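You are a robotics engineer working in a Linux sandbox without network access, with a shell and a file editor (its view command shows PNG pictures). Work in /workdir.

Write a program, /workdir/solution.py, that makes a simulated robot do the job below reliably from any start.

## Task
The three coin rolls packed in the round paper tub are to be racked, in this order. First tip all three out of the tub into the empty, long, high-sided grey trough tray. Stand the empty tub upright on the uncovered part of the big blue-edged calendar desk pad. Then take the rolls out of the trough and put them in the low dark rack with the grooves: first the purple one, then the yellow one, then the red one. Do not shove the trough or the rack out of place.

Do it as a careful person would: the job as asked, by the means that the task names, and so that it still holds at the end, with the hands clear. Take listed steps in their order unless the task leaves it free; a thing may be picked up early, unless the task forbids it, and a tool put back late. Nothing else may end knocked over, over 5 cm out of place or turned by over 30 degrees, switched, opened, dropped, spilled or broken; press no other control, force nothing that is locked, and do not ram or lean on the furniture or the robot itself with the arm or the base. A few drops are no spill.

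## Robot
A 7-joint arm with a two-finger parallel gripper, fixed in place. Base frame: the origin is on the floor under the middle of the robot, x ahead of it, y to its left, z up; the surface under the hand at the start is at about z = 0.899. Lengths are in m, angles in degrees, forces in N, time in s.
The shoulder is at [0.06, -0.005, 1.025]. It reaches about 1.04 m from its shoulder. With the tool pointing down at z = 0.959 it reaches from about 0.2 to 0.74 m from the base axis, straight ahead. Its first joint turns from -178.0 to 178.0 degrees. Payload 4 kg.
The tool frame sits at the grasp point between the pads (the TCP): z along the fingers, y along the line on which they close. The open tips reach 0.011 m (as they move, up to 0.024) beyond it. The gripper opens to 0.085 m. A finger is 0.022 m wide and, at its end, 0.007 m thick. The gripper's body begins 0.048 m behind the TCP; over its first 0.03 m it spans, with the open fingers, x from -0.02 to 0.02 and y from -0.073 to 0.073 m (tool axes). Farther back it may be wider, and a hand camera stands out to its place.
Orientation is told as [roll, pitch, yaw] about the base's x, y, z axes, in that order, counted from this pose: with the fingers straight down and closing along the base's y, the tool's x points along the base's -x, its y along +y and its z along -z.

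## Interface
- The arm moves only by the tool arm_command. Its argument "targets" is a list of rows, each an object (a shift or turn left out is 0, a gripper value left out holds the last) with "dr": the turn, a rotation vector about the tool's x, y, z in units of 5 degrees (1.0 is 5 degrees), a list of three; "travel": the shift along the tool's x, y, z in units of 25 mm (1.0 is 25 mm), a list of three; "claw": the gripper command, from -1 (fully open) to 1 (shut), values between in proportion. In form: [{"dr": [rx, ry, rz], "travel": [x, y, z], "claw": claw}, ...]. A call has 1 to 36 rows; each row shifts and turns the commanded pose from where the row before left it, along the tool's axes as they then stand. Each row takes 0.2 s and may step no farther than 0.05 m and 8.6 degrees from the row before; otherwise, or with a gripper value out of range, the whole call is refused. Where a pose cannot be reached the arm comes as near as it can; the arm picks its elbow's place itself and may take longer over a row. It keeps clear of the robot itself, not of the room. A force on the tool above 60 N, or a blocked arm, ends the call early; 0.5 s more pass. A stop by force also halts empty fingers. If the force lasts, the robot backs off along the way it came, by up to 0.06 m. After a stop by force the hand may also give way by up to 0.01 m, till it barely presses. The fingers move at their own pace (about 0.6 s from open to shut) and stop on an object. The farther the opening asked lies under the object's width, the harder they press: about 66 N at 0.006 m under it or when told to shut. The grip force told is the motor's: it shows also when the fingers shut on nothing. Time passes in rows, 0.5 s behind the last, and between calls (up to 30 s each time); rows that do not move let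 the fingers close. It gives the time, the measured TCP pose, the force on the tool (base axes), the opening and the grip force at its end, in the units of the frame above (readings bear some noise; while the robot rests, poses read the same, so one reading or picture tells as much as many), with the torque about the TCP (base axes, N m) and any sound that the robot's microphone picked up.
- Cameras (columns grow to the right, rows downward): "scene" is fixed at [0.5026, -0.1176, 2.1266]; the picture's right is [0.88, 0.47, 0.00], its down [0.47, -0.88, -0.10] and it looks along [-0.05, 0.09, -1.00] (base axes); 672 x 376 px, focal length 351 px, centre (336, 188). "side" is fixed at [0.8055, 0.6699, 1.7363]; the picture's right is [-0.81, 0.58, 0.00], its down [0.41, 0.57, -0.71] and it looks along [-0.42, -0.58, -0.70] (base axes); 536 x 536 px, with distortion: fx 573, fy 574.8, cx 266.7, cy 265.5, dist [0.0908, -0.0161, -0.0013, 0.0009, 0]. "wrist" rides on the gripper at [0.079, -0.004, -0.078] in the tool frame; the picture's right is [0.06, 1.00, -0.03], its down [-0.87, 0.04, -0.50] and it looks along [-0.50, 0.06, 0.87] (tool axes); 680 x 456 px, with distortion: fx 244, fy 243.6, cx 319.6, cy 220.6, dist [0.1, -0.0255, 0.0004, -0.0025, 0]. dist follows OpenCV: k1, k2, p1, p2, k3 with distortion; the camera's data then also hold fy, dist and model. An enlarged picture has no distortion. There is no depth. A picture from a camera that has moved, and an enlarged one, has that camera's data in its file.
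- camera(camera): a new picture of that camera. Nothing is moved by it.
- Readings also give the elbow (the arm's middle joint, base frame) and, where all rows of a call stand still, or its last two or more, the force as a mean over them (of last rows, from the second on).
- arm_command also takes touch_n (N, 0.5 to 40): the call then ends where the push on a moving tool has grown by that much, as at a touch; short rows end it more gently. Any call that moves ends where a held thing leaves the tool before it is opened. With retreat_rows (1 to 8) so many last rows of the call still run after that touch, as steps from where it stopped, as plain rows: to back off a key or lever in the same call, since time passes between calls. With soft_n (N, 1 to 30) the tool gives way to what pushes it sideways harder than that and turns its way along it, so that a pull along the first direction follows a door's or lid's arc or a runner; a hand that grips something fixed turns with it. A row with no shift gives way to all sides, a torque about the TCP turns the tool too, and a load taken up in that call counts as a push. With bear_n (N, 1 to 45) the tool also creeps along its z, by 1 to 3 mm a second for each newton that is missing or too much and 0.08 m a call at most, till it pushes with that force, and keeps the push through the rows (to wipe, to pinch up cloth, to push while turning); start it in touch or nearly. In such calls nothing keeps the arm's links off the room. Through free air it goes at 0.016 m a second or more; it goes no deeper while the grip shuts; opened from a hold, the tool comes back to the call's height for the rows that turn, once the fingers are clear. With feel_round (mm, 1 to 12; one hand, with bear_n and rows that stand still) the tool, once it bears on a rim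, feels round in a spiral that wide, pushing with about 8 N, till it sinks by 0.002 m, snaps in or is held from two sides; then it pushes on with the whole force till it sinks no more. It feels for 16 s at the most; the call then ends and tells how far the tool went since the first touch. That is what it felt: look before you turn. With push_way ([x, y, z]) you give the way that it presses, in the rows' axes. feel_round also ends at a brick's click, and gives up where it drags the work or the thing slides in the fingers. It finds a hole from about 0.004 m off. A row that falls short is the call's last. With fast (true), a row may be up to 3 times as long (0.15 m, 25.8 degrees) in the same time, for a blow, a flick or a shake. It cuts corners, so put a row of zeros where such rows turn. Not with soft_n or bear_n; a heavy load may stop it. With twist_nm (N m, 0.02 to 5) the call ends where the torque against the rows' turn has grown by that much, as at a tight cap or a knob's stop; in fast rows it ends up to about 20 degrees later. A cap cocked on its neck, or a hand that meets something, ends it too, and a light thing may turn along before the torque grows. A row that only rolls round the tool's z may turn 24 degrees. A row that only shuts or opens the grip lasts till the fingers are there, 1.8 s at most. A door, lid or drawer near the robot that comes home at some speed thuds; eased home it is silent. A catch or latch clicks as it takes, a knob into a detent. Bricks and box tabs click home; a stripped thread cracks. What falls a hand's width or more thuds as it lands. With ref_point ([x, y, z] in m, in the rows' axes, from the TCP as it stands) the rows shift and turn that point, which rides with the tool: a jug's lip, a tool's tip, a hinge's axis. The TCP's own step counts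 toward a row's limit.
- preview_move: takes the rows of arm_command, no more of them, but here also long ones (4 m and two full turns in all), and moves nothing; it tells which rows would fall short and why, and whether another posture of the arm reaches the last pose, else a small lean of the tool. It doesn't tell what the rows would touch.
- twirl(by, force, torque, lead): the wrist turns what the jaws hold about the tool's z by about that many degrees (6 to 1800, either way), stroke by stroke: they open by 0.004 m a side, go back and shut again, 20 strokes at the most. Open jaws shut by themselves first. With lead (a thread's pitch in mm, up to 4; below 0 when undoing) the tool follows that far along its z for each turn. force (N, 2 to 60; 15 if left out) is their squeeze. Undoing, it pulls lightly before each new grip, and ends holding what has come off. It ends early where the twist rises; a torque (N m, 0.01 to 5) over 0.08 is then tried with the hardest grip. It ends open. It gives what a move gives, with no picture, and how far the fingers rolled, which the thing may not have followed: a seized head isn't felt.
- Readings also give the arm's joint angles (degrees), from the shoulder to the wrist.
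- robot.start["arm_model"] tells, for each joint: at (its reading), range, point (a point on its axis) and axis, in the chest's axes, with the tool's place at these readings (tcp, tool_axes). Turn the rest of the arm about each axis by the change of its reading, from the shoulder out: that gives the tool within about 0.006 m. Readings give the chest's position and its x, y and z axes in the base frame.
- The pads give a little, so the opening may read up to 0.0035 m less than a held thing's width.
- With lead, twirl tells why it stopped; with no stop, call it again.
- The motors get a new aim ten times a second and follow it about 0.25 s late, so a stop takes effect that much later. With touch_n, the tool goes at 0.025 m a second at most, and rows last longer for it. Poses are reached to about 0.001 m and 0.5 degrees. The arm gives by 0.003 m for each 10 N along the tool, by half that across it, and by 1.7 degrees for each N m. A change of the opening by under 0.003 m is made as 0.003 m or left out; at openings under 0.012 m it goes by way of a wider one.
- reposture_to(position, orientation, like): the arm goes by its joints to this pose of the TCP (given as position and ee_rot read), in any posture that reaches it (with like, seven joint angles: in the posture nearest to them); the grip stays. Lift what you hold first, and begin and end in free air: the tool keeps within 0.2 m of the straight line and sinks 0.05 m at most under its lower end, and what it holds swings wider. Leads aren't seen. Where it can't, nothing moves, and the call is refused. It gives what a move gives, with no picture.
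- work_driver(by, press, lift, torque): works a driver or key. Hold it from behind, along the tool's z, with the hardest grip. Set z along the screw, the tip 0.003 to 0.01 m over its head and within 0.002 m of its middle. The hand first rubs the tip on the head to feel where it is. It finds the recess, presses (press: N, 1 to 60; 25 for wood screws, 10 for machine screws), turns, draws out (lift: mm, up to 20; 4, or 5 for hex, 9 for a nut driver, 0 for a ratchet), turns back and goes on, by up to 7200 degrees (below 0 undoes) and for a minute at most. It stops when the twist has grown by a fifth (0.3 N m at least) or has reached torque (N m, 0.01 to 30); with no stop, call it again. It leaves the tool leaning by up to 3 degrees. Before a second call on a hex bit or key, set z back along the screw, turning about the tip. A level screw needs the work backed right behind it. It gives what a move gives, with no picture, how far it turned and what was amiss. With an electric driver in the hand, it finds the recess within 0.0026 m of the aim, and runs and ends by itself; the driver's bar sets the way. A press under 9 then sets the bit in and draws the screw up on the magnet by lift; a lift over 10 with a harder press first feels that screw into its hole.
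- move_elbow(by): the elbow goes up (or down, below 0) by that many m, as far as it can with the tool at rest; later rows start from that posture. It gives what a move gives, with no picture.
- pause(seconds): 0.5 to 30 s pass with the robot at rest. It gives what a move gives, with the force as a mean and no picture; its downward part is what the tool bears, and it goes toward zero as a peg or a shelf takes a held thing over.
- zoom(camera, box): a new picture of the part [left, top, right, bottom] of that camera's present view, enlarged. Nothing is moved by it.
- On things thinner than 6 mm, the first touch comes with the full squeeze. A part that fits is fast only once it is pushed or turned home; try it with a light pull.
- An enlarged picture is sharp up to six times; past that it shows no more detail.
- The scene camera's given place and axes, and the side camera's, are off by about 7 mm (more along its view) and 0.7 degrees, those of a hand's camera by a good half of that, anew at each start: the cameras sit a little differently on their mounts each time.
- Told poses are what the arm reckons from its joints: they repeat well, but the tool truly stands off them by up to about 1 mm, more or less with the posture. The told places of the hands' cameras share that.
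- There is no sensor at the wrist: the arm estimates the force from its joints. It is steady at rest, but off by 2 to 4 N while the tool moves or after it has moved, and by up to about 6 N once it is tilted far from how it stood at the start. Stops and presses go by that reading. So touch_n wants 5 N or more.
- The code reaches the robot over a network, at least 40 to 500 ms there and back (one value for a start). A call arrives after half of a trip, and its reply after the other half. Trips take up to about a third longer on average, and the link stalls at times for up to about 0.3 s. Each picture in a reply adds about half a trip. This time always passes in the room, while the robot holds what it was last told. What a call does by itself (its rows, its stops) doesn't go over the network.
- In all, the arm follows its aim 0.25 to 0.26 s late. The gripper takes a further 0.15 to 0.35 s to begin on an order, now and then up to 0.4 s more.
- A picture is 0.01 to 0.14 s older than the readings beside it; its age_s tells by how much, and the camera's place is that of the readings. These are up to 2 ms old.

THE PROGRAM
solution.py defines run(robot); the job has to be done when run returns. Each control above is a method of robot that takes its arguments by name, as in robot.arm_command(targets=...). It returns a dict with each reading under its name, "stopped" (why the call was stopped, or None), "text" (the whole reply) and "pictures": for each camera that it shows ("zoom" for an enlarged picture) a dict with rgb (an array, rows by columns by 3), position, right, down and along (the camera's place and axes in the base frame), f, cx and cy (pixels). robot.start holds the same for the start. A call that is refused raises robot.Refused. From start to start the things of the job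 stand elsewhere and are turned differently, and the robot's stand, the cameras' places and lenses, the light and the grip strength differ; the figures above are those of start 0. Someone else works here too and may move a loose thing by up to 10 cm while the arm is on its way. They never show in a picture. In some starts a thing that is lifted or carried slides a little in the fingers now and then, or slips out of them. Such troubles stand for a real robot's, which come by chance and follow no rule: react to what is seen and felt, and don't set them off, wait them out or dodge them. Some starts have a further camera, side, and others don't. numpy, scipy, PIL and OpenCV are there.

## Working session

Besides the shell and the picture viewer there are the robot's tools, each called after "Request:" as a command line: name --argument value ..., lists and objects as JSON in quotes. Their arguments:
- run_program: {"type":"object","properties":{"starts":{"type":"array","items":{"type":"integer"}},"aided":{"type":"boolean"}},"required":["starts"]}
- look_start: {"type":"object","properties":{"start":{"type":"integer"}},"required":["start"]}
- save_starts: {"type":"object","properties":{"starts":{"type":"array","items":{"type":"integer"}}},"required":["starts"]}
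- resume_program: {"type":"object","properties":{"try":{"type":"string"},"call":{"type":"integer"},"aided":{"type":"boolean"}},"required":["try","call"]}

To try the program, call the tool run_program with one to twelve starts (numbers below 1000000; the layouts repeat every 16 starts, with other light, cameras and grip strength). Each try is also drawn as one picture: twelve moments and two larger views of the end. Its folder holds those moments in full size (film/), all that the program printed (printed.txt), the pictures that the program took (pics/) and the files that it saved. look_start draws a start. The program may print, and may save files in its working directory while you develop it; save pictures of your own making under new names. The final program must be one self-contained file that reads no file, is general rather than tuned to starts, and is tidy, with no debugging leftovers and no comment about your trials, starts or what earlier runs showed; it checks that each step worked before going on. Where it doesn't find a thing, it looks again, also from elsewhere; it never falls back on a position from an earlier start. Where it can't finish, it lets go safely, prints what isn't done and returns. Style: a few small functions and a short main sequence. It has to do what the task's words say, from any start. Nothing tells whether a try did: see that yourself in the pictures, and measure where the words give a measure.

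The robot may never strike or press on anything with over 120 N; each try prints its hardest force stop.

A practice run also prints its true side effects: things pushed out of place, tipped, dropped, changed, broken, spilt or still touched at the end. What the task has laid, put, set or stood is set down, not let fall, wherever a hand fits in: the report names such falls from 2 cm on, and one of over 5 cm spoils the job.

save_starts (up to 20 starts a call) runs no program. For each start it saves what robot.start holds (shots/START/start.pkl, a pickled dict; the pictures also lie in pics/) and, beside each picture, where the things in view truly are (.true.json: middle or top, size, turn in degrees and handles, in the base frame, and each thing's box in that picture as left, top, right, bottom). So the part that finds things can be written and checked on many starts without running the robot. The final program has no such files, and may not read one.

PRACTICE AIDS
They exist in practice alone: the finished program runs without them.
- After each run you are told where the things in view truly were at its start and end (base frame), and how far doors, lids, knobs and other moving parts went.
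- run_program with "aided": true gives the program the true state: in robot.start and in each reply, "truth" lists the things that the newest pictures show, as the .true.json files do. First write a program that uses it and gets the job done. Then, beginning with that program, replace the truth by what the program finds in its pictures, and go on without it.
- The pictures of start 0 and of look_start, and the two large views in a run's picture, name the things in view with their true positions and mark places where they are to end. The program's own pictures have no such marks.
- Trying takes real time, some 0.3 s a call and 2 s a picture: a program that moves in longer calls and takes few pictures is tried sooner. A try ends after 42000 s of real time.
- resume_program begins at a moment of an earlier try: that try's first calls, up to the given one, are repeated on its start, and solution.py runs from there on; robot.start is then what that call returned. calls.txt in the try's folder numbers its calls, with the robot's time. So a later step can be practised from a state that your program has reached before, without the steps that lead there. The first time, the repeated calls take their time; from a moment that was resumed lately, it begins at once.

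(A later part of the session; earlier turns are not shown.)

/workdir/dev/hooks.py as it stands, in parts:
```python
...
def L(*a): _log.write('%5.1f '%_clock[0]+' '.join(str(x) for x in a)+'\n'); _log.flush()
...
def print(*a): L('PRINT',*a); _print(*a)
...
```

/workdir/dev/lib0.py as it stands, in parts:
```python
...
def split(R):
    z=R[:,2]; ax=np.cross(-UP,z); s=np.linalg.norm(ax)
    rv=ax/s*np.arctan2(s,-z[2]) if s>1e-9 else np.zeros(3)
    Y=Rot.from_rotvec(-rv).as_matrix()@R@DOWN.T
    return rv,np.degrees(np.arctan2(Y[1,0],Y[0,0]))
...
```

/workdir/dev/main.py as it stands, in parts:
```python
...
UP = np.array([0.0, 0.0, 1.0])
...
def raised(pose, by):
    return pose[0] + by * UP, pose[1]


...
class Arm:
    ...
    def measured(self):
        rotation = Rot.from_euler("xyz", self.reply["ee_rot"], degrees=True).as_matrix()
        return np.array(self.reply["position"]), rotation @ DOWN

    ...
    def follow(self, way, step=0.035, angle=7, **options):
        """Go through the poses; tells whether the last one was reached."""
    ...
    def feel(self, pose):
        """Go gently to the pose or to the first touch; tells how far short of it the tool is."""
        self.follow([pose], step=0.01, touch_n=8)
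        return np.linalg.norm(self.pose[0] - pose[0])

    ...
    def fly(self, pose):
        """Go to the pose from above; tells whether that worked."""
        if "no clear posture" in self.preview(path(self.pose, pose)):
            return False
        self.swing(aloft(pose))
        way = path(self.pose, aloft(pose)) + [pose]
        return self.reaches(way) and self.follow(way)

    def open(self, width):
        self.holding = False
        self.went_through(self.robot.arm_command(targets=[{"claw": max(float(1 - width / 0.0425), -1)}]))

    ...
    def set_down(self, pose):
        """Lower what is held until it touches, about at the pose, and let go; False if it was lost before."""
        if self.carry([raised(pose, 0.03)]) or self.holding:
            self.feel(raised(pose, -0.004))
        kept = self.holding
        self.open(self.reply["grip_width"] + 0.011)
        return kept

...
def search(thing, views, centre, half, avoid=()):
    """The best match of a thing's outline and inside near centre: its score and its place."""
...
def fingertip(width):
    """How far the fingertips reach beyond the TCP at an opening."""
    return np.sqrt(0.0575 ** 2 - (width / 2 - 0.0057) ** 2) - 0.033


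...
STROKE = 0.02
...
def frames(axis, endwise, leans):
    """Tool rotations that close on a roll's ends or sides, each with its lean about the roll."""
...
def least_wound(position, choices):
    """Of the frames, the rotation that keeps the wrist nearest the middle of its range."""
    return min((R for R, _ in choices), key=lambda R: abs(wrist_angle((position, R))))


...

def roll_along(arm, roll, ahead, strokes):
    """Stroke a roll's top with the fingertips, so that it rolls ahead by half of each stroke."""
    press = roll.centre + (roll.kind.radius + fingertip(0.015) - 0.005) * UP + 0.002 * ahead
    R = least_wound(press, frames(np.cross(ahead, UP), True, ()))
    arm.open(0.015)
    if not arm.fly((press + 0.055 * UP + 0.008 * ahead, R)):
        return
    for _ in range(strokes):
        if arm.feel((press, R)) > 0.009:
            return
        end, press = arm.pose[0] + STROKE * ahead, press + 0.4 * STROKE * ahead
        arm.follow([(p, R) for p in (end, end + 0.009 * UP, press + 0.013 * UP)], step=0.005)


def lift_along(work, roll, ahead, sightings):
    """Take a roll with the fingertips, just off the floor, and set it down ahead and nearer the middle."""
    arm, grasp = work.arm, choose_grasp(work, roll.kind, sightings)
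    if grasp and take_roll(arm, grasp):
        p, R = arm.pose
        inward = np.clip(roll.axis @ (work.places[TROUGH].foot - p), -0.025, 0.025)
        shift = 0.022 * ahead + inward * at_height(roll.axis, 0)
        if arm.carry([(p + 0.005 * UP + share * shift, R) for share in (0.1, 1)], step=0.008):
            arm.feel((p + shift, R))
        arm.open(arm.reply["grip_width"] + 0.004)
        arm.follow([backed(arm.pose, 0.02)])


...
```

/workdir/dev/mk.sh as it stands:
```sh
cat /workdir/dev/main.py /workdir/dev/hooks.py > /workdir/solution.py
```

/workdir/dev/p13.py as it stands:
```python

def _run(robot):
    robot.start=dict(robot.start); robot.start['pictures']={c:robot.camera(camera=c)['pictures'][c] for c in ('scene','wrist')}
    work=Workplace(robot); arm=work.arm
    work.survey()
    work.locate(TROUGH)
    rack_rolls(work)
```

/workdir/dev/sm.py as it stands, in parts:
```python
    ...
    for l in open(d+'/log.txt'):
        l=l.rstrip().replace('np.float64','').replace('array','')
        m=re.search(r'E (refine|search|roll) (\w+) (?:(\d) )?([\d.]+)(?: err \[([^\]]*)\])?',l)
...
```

```bash
cd /workdir && awk '$1>431 && $1<520' runs/052*/log.txt | grep -v "E search\|picture\|repost" | sed 's/ q \[[^]]*\]//; s/np.float64//g; s/array//g' | cut -c1-150 | uniq | head -60
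```

```text
431.1   #155 arm_co 3 [0.4199, -0.0604, 1.0643] w 0.0348 g 0 F [-1.1, -2.3, -0.5] 
431.1 E refine trough 0.85 err [-1.2  2.2] -0.1
431.1 E roll red 1 1.00 err [-0.5  0.1 -0.7] 0.6 pitch 0
431.1 E grasps red 0 None in trough [('y', [-440, 23, 16], 105), ('r', [-138, 25, 15], 91), ('p', [-505, 5, 17], 105)]
433.6   #157 arm_co 1 [0.4202, -0.0604, 1.0641] w 0.0148 g 0 F [-1.4, -2.4, -0.3] 
434.7   #159 arm_co 2 [0.4199, -0.0603, 1.1205] w 0.0148 g 0 F [0.4, -1.7, -2.7] 
441.0   #162 arm_co 5 [0.4244, -0.1914, 0.9982] w 0.0148 g 0 F [-0.6, -2.0, -0.2] 
444.1   #163 arm_co 6 [0.4237, -0.1986, 0.9476] w 0.0148 g 0 F [-1.6, -1.5, -0.8] STOP stopped in row 6: the force on the tool changed by as much as w
446.5   #164 arm_co 9 [0.4249, -0.1917, 0.9559] w 0.0148 g 0 F [-0.3, 0.0, -2.6] 
447.8   #165 arm_co 2 [0.4244, -0.1914, 0.9477] w 0.0148 g 0 F [-1.9, -2.3, 2.1] STOP stopped in row 2: the force on the tool changed by as much as wa
450.2   #166 arm_co 9 [0.4256, -0.1847, 0.9549] w 0.0148 g 0 F [-0.7, -0.2, -2.2] 
451.6   #167 arm_co 2 [0.4256, -0.1839, 0.9452] w 0.0148 g 0 F [-2.5, -0.1, -0.9] STOP stopped in row 2: the force on the tool changed by as much as w
454.0   #168 arm_co 9 [0.4268, -0.1764, 0.9554] w 0.0148 g 0 F [-0.9, -2.4, -2.8] 
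454.0 NUDGED rolled red 3
455.2   #169 arm_co 3 [0.427, -0.1765, 1.008] w 0.0148 g 0 F [-1.1, -1.5, -2.5] 
456.7   #171 arm_co 4 [0.4269, -0.1765, 1.1207] w 0.0148 g 0 F [-1.2, -1.4, -1.4] 
462.6   #174 arm_co 3 [0.4212, -0.0589, 1.0643] w 0.0148 g 0 F [-0.7, -0.7, -0.8] 
462.6 E refine trough 0.83 err [-1.9  1.8] 0.1
462.6 E roll red 1 1.00 err [-0.9  0.1 -0.7] 0.6 pitch 0
462.6 E grasps red 0 None in trough [('y', [-439, 23, 16], 105), ('r', [-137, 25, 15], 91), ('p', [-505, 5, 17], 105)]
464.4   #176 arm_co 1 [0.4209, -0.059, 1.0639] w 0.0148 g 0 F [-1.0, -0.4, -0.7] 
465.5   #178 arm_co 2 [0.4201, -0.0596, 1.1205] w 0.0148 g 0 F [-0.7, -1.6, -2.0] 
471.8   #181 arm_co 5 [0.4243, -0.1922, 0.9972] w 0.0148 g 0 F [-2.0, -2.4, 0.4] 
474.9   #182 arm_co 6 [0.4236, -0.1988, 0.9479] w 0.0148 g 0 F [-1.4, -1.2, 0.1] STOP stopped in row 6: the force on the tool changed by as much as wa
477.3   #183 arm_co 9 [0.4238, -0.192, 0.9549] w 0.0148 g 0 F [-0.2, 0.0, -2.3] 
478.6   #184 arm_co 2 [0.4244, -0.1921, 0.9477] w 0.0148 g 0 F [-1.5, -1.0, -0.3] STOP stopped in row 2: the force on the tool changed by as much as w
481.0   #185 arm_co 9 [0.4246, -0.1844, 0.9551] w 0.0148 g 0 F [-1.8, -0.3, -1.6] 
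482.4   #186 arm_co 2 [0.4248, -0.1833, 0.9449] w 0.0148 g 0 F [-1.5, -1.4, 0.7] STOP stopped in row 2: the force on the tool changed by as much as wa
484.8   #187 arm_co 9 [0.4263, -0.1769, 0.9557] w 0.0148 g 0 F [-1.5, -1.0, -1.7] 
484.8 NUDGED rolled red 3
486.0   #188 arm_co 3 [0.4262, -0.1772, 1.0081] w 0.0148 g 0 F [-2.7, -0.6, -2.2] 
487.5   #190 arm_co 4 [0.4267, -0.1769, 1.1204] w 0.0148 g 0 F [-1.5, -0.7, -2.0] 
493.4   #193 arm_co 3 [0.4194, -0.0597, 1.0632] w 0.0148 g 0 F [-1.3, -0.8, -0.4] 
493.4 E refine trough 0.88 err [-1.2  1.8] -0.7
493.4 E roll red 1 1.00 err [-0.6 -0.2 -0.7] -0.4 pitch 0
493.4 E grasps red 0 None in trough [('y', [-439, 26, 16], 104), ('r', [-138, 26, 15], 90), ('p', [-505, 8, 17], 105)]
495.4   #195 arm_co 1 [0.4196, -0.0597, 1.0635] w 0.0148 g 0 F [-1.2, -0.6, -0.5] 
496.5   #197 arm_co 2 [0.419, -0.0596, 1.1208] w 0.0148 g 0 F [-0.9, -2.5, -2.8] 
502.7   #200 arm_co 5 [0.4243, -0.192, 0.9975] w 0.0148 g 0 F [-1.7, -1.4, -1.6] 
505.8   #201 arm_co 6 [0.4237, -0.1993, 0.9478] w 0.0148 g 0 F [-2.3, -1.1, 0.2] STOP stopped in row 6: the force on the tool changed by as much as wa
508.4   #202 arm_co 10 [0.4239, -0.1927, 0.9555] w 0.0148 g 0 F [-1.3, -1.8, -3.4] 
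509.7   #203 arm_co 2 [0.424, -0.1923, 0.9477] w 0.0148 g 0 F [-2.2, -1.8, -0.3] STOP stopped in row 2: the force on the tool changed by as much as wa
512.3   #204 arm_co 10 [0.4257, -0.1845, 0.9556] w 0.0148 g 0 F [-0.7, -0.7, -2.9] 
513.9   #205 arm_co 2 [0.4259, -0.1839, 0.9449] w 0.0148 g 0 F [-1.2, -1.5, -1.1] STOP stopped in row 2: the force on the tool changed by as much as w
516.5   #206 arm_co 10 [0.4267, -0.178, 0.9554] w 0.0148 g 0 F [-1.2, -0.5, -0.7] 
516.5 NUDGED rolled red 3
517.7   #207 arm_co 3 [0.4269, -0.177, 1.0074] w 0.0148 g 0 F [-2.1, -1.5, -2.8] 
519.2   #209 arm_co 4 [0.4264, -0.1758, 1.1204] w 0.0148 g 0 F [-0.7, -1.9, -1.4] 
```

```bash
cd /workdir && python - <<'E'
s=open('dev/main.py').read()
old=s[s.index('def roll_along('):s.index('def lift_along(')]
new='''def roll_along(arm, roll, ahead, strokes):
    """Press the fingertips lightly on a roll and stroke it, so that it rolls ahead by half of each stroke."""
    top = roll.centre + (roll.kind.radius + fingertip(0.015)) * UP + 0.002 * ahead
    R = least_wound(top, frames(np.cross(ahead, UP), True, ()))
    arm.open(0.015)
    if not arm.fly((top + 0.05 * UP + 0.008 * ahead, R)):
        return
    for _ in range(strokes):
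        if arm.feel((top - 0.007 * UP, R)) > 0.011:
            return
        pressed, top = arm.pose[0] - 0.003 * UP, top + 0.4 * STROKE * ahead
        end = pressed + STROKE * ahead
        arm.follow([(p, R) for p in (pressed, end, end + 0.012 * UP, top + 0.008 * UP)], step=0.004)


'''
s=s.replace(old,new)
open('dev/main.py','w').write(s)
E
cat dev/main.py dev/hooks.py dev/p13.py > solution.py
```

```text
(no output)
```

Request:
resume_program --try "049_start310001" --call 140 --aided true

```text
start 310001: the program ran to its end; ended at 516 s after 231 calls; force stops 0; side effects: none; picture: runs/053_start310001/film.png
truly, at the start (base frame, m): paper tub middle [0.531, 0.15, 0.933], turned -77.0 degrees; narrow tray middle [0.468, -0.068, 0.922], turned -7.0 degrees; desk pad top [0.536, 0.336, 0.901], turned -94.0 degrees; two euro coin roll middle [0.545, 0.153, 0.915], turned 103.0 degrees; coin roll tray middle [0.393, -0.59, 0.907], turned 98.0 degrees; one euro coin roll middle [0.518, 0.147, 0.914], turned 103.0 degrees; five cent coin roll middle [0.53, 0.15, 0.933], turned -77.0 degrees; player card middle [0.601, -0.083, 0.946], turned -88.0 degrees; player card middle [0.637, -0.082, 0.946], turned -88.0 degrees; zero key middle [0.599, -0.179, 0.917], slid to -0.0 (shut 0.0, open 0.002); ok key middle [0.646, 0.041, 0.931], slid to -0.0 (shut 0.0, open 0.002); player card middle [0.673, -0.081, 0.946], turned -88.0 degrees; comma key middle [0.597, -0.206, 0.917], slid to -0.0 (shut 0.0, open 0.002); one key middle [0.625, -0.181, 0.917], slid to -0.0 (shut 0.0, open 0.002); equals key middle [0.595, -0.234, 0.917], slid to -0.0 (shut 0.0, open 0.002); pay out key middle [0.65, 0.092, 0.931], slid to -0.0 (shut 0.0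, open 0.002)
truly, at the end (base frame, m): paper tub middle [0.573, 0.361, 0.936], turned -130.0 degrees; narrow tray middle [0.469, -0.071, 0.922], turned -8.0 degrees; desk pad top [0.536, 0.336, 0.901], turned -94.0 degrees; two euro coin roll middle [0.39, -0.565, 0.915], turned 7.0 degrees; coin roll tray middle [0.392, -0.581, 0.907], turned 97.0 degrees; one euro coin roll middle [0.381, -0.488, 0.914], turned 7.0 degrees; five cent coin roll middle [0.401, -0.639, 0.913], turned -173.0 degrees; desk bell middle [0.567, -0.745, 0.923], turned -94.0 degrees; receipt pad middle [0.607, -0.565, 0.901], turned -109.0 degrees; rubber stamp middle [0.72, -0.651, 0.937], turned -86.0 degrees; ink pad middle [0.696, -0.765, 0.906], turned -94.0 degrees; ten euro banknote middle [0.619, -0.332, 0.903], its own corners [[0.554, -0.362, 0.902], [0.681, -0.368, 0.902], [0.685, -0.301, 0.902], [0.558, -0.295, 0.902]], 100% lying open; plus key middle [0.593, -0.262, 0.917], slid to -0.0 (shut 0.0, open 0.002); minus key middle [0.619, -0.264, 0.917], slid to -0.0 (shut 0.0, open 0.002); banknote tray middle [0.692, -0.337, 0.905], turned -94.0 degrees
truly, parts that move: zero key slides from 0 (shut) to 2 (open) mm: -0 at the start, -0 to -0 on the way, -0 at the end; ok key slides from 0 (shut) to 2 (open) mm: -0 at the start, -0 to -0 on the way, -0 at the end; comma key slides from 0 (shut) to 2 (open) mm: -0 at the start, -0 to -0 on the way, -0 at the end; one key slides from 0 (shut) to 2 (open) mm: -0 at the start, -0 to -0 on the way, -0 at the end; equals key slides from 0 (shut) to 2 (open) mm: -0 at the start, -0 to -0 on the way, -0 at the end; pay out key slides from 0 (shut) to 2 (open) mm: -0 at the start, -0 to -0 on the way, -0 at the end; two key slides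 from 0 (shut) to 2 (open) mm: -0 at the start, -0 to -0 on the way, -0 at the end; plus five key slides from 0 (shut) to 2 (open) mm: -0 at the start, -0 to -0 on the way, -0 at the end
What the hand held slipped out at 374 s.
What the hand held slipped out at 399 s.
```

```bash
cd /workdir && cp dev/main_v10.py solution.py; python dev/sm.py 053; grep "E grasps" runs/053*/log.txt | sed 's/np.float64//g; s/array//g' | cut -c1-230 | uniq | tail -7; grep -B6 "NUDGED rolled red" runs/053*/log.txt | sed 's/ q \[[^]]*\]//' | cut -c1-110 | head -8
```

```text
== 053_start310001
276.9 E grasps purple 456 (end, open 14, held, ([ 6. , 0. , 13.8]), lean 8, wrist -22) in trough [(y, [-106, 24, 16], 90), (r, [-137, 25, 15], 90), (p, [-513, 7, 17], 105)]
322.7 E grasps yellow 72 (TIP, open 8, held, ([ 0. , 0. , 22.2]), lean 24, wrist 16) in trough [(y, [-106, 24, 16], 90), (r, [-137, 25, 15], 91), (p, [-506, 7, 17], 105)]
348.6 NUDGED rolled yellow 3
374.4   #117 arm_co 4 [0.436, -0.1258, 0.9892] w 0.0 g 63 F [-1.5, -1.3, -3.0] STOP stopped in row 4: the held thing left the tool; the commanded pose is now the measured one
374.4 PRINT What the hand held slipped out at 374 s.
398.6   #140 arm_co 4 [0.4368, -0.1246, 0.9894] w 0.0 g 63 F [-0.8, -0.8, -3.9] STOP stopped in row 4: the held thing left the tool; the commanded pose is now the measured one
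398.6 PRINT What the hand held slipped out at 399 s.
447.2 E grasps red 0 None in trough [(y, [-432, 27, 16], 104), (r, [-137, 25, 15], 91), (p, [-506, 9, 17], 105)]
472.8 NUDGED rolled red 3
507.6     moved rack [0.393, -0.589, 0.907] -> [0.392, -0.583, 0.907] yaw 97.0 tilt 0
516.0 real 250 grip 88 tilts refused 0 previews 0 {'trough': (2.0, 0.78), 'rack': (2.0, 0.97), 'roll1': (1.4, 0.94), 'roll2': (1.1, 0.97)}
381.4 E grasps yellow 144 ('side', 'open 14', 'held', ([ 0. ,  0. , 18.2]), 'lean 0', 'wrist 11') in trough [('y', [-60, 22, 16], 90), ('r', [-137, 25, 15], 90), ('p', [-506, 9, 17], 105)]
389.0 E grasps yellow 144 ('side', 'open 14', 'held', ([ 0. ,  0. , 18.2]), 'lean 0', 'wrist 11') in trough [('y', [-60, 22, 16], 90), ('r', [-137, 25, 15], 91), ('p', [-506, 9, 17], 105)]
406.6 E grasps yellow 144 ('side', 'open 14', 'held', ([ 0. ,  0. , 18.2]), 'lean 0', 'wrist 10') in trough [('y', [-59, 22, 16], 89), ('r', [-137, 26, 15], 90), ('p', [-506, 10, 17], 105)]
413.8 E grasps yellow 144 ('side', 'open 14', 'held', ([ 0. ,  0. , 18.2]), 'lean 0', 'wrist 10') in trough [('y', [-59, 22, 16], 89), ('r', [-137, 26, 15], 90), ('p', [-506, 10, 17], 105)]
447.2 E grasps red 0 None in trough [('y', [-432, 27, 16], 104), ('r', [-137, 25, 15], 91), ('p', [-506, 9, 17], 105)]
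481.4 E grasps red 92 ('side', 'open 14', 'held', ([ 0. ,  0. , 18.3]), 'lean 0', 'wrist 17') in trough [('y', [-431, 27, 16], 105), ('r', [-102, 25, 15], 91), ('p', [-506, 8, 17], 105)]
488.7 E grasps red 90 ('side', 'open 14', 'held', ([ 0. ,  0. , 18.3]), 'lean 0', 'wrist 17') in trough [('y', [-431, 27, 16], 105), ('r', [-102, 25, 15], 90), ('p', [-506, 8, 17], 105)]
459.8   #190 arm_co 6 [0.4245, -0.1978, 0.9477] w 0.0151 g 0 F [-1.7, -0.8, 0.0] STOP stopped in row 6: the fo
463.2   #191 arm_co 14 [0.4251, -0.1914, 0.9549] w 0.0151 g 0 F [-1.8, 1.1, -0.4] 
464.6   #192 arm_co 2 [0.4256, -0.1918, 0.9475] w 0.0151 g 0 F [-2.0, 0.3, -0.2] STOP stopped in row 2: the fo
467.8   #193 arm_co 13 [0.4261, -0.1833, 0.9549] w 0.0151 g 0 F [-0.9, 0.7, -0.9] 
469.2   #194 arm_co 2 [0.426, -0.1831, 0.9476] w 0.0151 g 0 F [-0.5, -1.1, 1.4] STOP stopped in row 2: the for
472.8   #195 arm_co 14 [0.427, -0.176, 0.955] w 0.0151 g 0 F [-0.8, 0.1, -2.2] 
472.8 NUDGED rolled red 3
```

```bash
cd /workdir && awk '($1>363 && $1<378) || ($1>392 && $1<400) || ($1>418 && $1<436) || ($1>492 && $1<512)' runs/053*/log.txt | grep -v "E search\|picture\|repost" | sed 's/ q \[[^]]*\]//; s/np.float64//g; s/array//g' | cut -c1-170 | uniq; grep "calib" runs/053*/log.txt; ls runs/053*/pics | grep png | tr '\n' ' '
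```

```text
363.1   #107 arm_co 4 [0.4364, -0.126, 1.0254] w 0.0148 g 0 F [-0.4, -1.1, -0.5] 
364.6   #109 arm_co 1 [0.4363, -0.1258, 1.0259] w 0.0705 g 0 F [-0.5, -1.6, -0.7] 
364.6 E roll yellow 2 0.99 err [ 0.2  0.1 -1.1] -0.1 pitch 0
364.6 E roll red 2 1.00 err [ 0.1  0.3 -1.1] 0.9 pitch 0
364.6 E grasps yellow 144 ('side', 'open 14', 'held', ([ 0. ,  0. , 18.2]), 'lean 0', 'wrist 10') in trough [('y', [-61, 23, 16], 90), ('r', [-137, 25, 15], 91), ('p', [-
366.4   #112 arm_co 1 [0.4363, -0.1258, 1.0259] w 0.0371 g 0 F [-0.6, -1.6, -0.8] 
367.5   #113 arm_co 2 [0.4359, -0.1256, 0.9899] w 0.0371 g 0 F [-2.3, -2.5, -1.6] 
370.5   #114 arm_co 6 [0.4349, -0.1261, 0.9307] w 0.0371 g 0 F [-1.3, -1.1, -0.5] 
371.3   #115 arm_co 1 [0.4353, -0.1261, 0.9311] w 0.0371 g 0 F [-1.3, -1.2, -0.6] 
372.7   #116 arm_co 1 [0.4353, -0.1261, 0.9312] w 0.0235 g 88 F [-1.6, -0.7, -0.4] 
374.4   #117 arm_co 4 [0.436, -0.1258, 0.9892] w 0.0 g 63 F [-1.5, -1.3, -3.0] STOP stopped in row 4: the held thing left the tool; the commanded pose is now the measured
374.4 PRINT What the hand held slipped out at 374 s.
375.5   #118 arm_co 1 [0.436, -0.1258, 0.989] w 0.0107 g 0 F [-1.4, -1.4, -3.0] 
376.6   #119 arm_co 1 [0.4358, -0.1258, 1.009] w 0.0107 g 0 F [-0.7, -1.5, -3.3] 
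394.9   #137 arm_co 6 [0.4365, -0.1246, 0.931] w 0.0371 g 0 F [-1.4, -1.5, -0.9] 
395.7   #138 arm_co 1 [0.4364, -0.1245, 0.931] w 0.0371 g 0 F [-1.4, -1.4, -1.0] 
397.1   #139 arm_co 1 [0.4364, -0.1245, 0.9312] w 0.0235 g 87 F [-2.0, -1.5, -0.3] 
398.6   #140 arm_co 4 [0.4368, -0.1246, 0.9894] w 0.0 g 63 F [-0.8, -0.8, -3.9] STOP stopped in row 4: the held thing left the tool; the commanded pose is now the measure
398.6 PRINT What the hand held slipped out at 399 s.
399.6   #141 arm_co 1 [0.4368, -0.1245, 0.9891] w 0.0107 g 0 F [-0.9, -0.8, -3.6] 
419.8   #160 arm_co 6 [0.4381, -0.125, 0.9314] w 0.0371 g 1 F [-1.7, -1.7, -0.8] 
420.6   #161 arm_co 1 [0.4381, -0.125, 0.9317] w 0.0371 g 0 F [-1.6, -1.7, -0.7] 
422.2   #162 arm_co 1 [0.438, -0.1251, 0.9318] w 0.0235 g 88 F [-1.9, -1.8, -0.1] 
423.8   #163 arm_co 4 [0.4384, -0.1246, 0.9896] w 0.0235 g 88 F [0.0, -1.3, -2.6] 
427.3   #165 arm_co 14 [0.383, -0.496, 0.9885] w 0.0235 g 88 F [-1.6, -0.4, -4.5] 
428.4   #167 arm_co 1 [0.3826, -0.4963, 0.9617] w 0.0235 g 88 F [-1.2, 0.3, -4.3] 
430.6   #168 arm_co 4 [0.3825, -0.4962, 0.9338] w 0.0235 g 88 F [-2.3, 0.4, -1.8] STOP stopped in row 4: the force on the tool changed by as much as was asked; the comman
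431.9   #169 arm_co 1 [0.3826, -0.4962, 0.9338] w 0.0345 g 0 F [-2.4, 0.1, -1.6] 
432.7   #170 arm_co 1 [0.3824, -0.4958, 0.9535] w 0.0345 g 0 F [-1.2, -0.9, -2.5] 
433.9   #171 arm_co 3 [0.3827, -0.4964, 1.0072] w 0.0345 g 0 F [-0.9, -2.1, -0.8] 
435.4   #173 arm_co 4 [0.3761, -0.4859, 1.1195] w 0.0345 g 0 F [-1.9, -2.6, -1.9] 
494.6   #214 arm_co 7 [0.4282, -0.1673, 0.9309] w 0.0357 g 0 F [-1.0, -1.5, -0.7] 
495.4   #215 arm_co 1 [0.4281, -0.1674, 0.9306] w 0.0357 g 0 F [-1.1, -1.2, -0.7] 
496.8   #216 arm_co 1 [0.4281, -0.1674, 0.9306] w 0.0215 g 88 F [-2.3, -0.9, -0.4] 
498.4   #217 arm_co 4 [0.4283, -0.1677, 0.9902] w 0.0215 g 88 F [-1.7, -1.1, -4.5] 
502.3   #219 arm_co 16 [0.4004, -0.6399, 0.9888] w 0.0212 g 88 F [-1.6, -0.1, -3.5] 
503.4   #221 arm_co 1 [0.4006, -0.6392, 0.9596] w 0.0212 g 87 F [-1.8, -1.4, -3.7] 
505.4   #222 arm_co 4 [0.4003, -0.6392, 0.9321] w 0.0212 g 88 F [-2.5, 0.7, 4.0] 
507.6     moved rack [0.393, -0.589, 0.907] -> [0.392, -0.583, 0.907] yaw 97.0 tilt 0
507.6   #223 arm_co 1 [0.4001, -0.6394, 0.9325] w 0.0319 g 0 F [-2.3, -1.7, -0.7] 
508.5   #224 arm_co 1 [0.3998, -0.6352, 0.9443] w 0.0325 g 0 F [-1.1, -1.7, -2.0] 
510.6   #225 arm_co 4 [0.4, -0.6347, 1.0089] w 0.0319 g 0 F [-1.5, -0.3, -1.3] 
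236.9 E calib (np.float64(-0.8), array([-1. ,  0. ,  2.9, -0.3,  0.1,  0.3]))
165_wrist.png 166_scene.png 167_wrist.png 168_scene.png 174_wrist.png 182_wrist.png 188_wrist.png 189_scene.png 196_wrist.png 197_scene.png 203_wrist.png 210_wrist.png 216_wrist.png 225_wrist.png 235_wrist.png 247_wrist.png 254_wrist.png 275_wrist.png 283_wrist.png 299_wrist.png 307_wrist.png 323_wrist.png 331_wrist.png 342_wrist.png 353_wrist.png 360_wrist.png 380_wrist.png 388_wrist.png 399_wrist.png 410_wrist.png 
```

```bash
cd /workdir && python - <<'E'
import glob,re,collections
n=collections.Counter(); sl=collections.defaultdict(list)
for f in sorted(glob.glob('runs/0[2-5]*/log.txt')):
    txt=open(f).read()
    if 'DROP' in txt: continue
    prev=None; held=None; tip=False
    for l in txt.split('\n'):
        if 'E grasps' in l: tip='TIP' in l
        m=re.search(r'#\d+ arm_co (\d+) \[([^\]]*)\].* w ([\d.]+) g (\d+)',l)
        if not m: continue
        w,g=float(m[3]),int(m[4])
        if 'left the tool' in l and held: sl[held].append((f[5:-8],m[2].split(',')[2],k))
        now=None
        if g>12 and w>0.002: now='tub' if w<0.01 else 'end' if w>0.05 else 'tip' if tip else 'side'
        if now and not held: n[now]+=1; k=0
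        elif now: k+=1
        held=now
for k in n: print(k,n[k],len(sl[k]),sl[k])
E
```

```text
tub 72 2 [('024_start44', ' 0.9967', 5), ('030_start60', ' 1.0457', 0)]
end 144 6 [('030_start60', ' 0.9924', 0), ('030_start60', ' 0.9912', 1), ('035_start70', ' 0.9816', 0), ('036_start61', ' 0.9883', 1), ('036_start61', ' 0.9874', 1), ('036_start81', ' 0.9893', 0)]
side 29 3 [('036_start73', ' 0.9829', 1), ('053_start310001', ' 0.9892', 0), ('053_start310001', ' 0.9894', 0)]
tip 14 1 [('050_start310001', ' 0.9423', 0)]
```

```bash
cd /workdir && python - <<'E'
s=open('dev/main.py').read()
old='''            self.feel(raised(pose, -0.004))
        kept = self.holding
'''
new='''            self.feel(raised(pose, -0.004))
            self.follow([(self.measured()[0], self.pose[1])])  # stop pressing, or the opening fingers drag
        kept = self.holding
'''
assert old in s
s=s.replace(old,new)
open('dev/main.py','w').write(s)
E
cat > dev/p15.py <<'E'

_pw=pouring_way
def pouring_way(work,pinch,veer):
    bias=(-18,-13,14)[int(work.counter*1e6)%3]
    L('NUDGED bias',bias if veer==0 else -14)
    return _pw(work,pinch,bias if veer==0 else -14)
E
cat dev/main.py dev/hooks.py dev/p15.py > solution.py
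```

```text
(no output)
```

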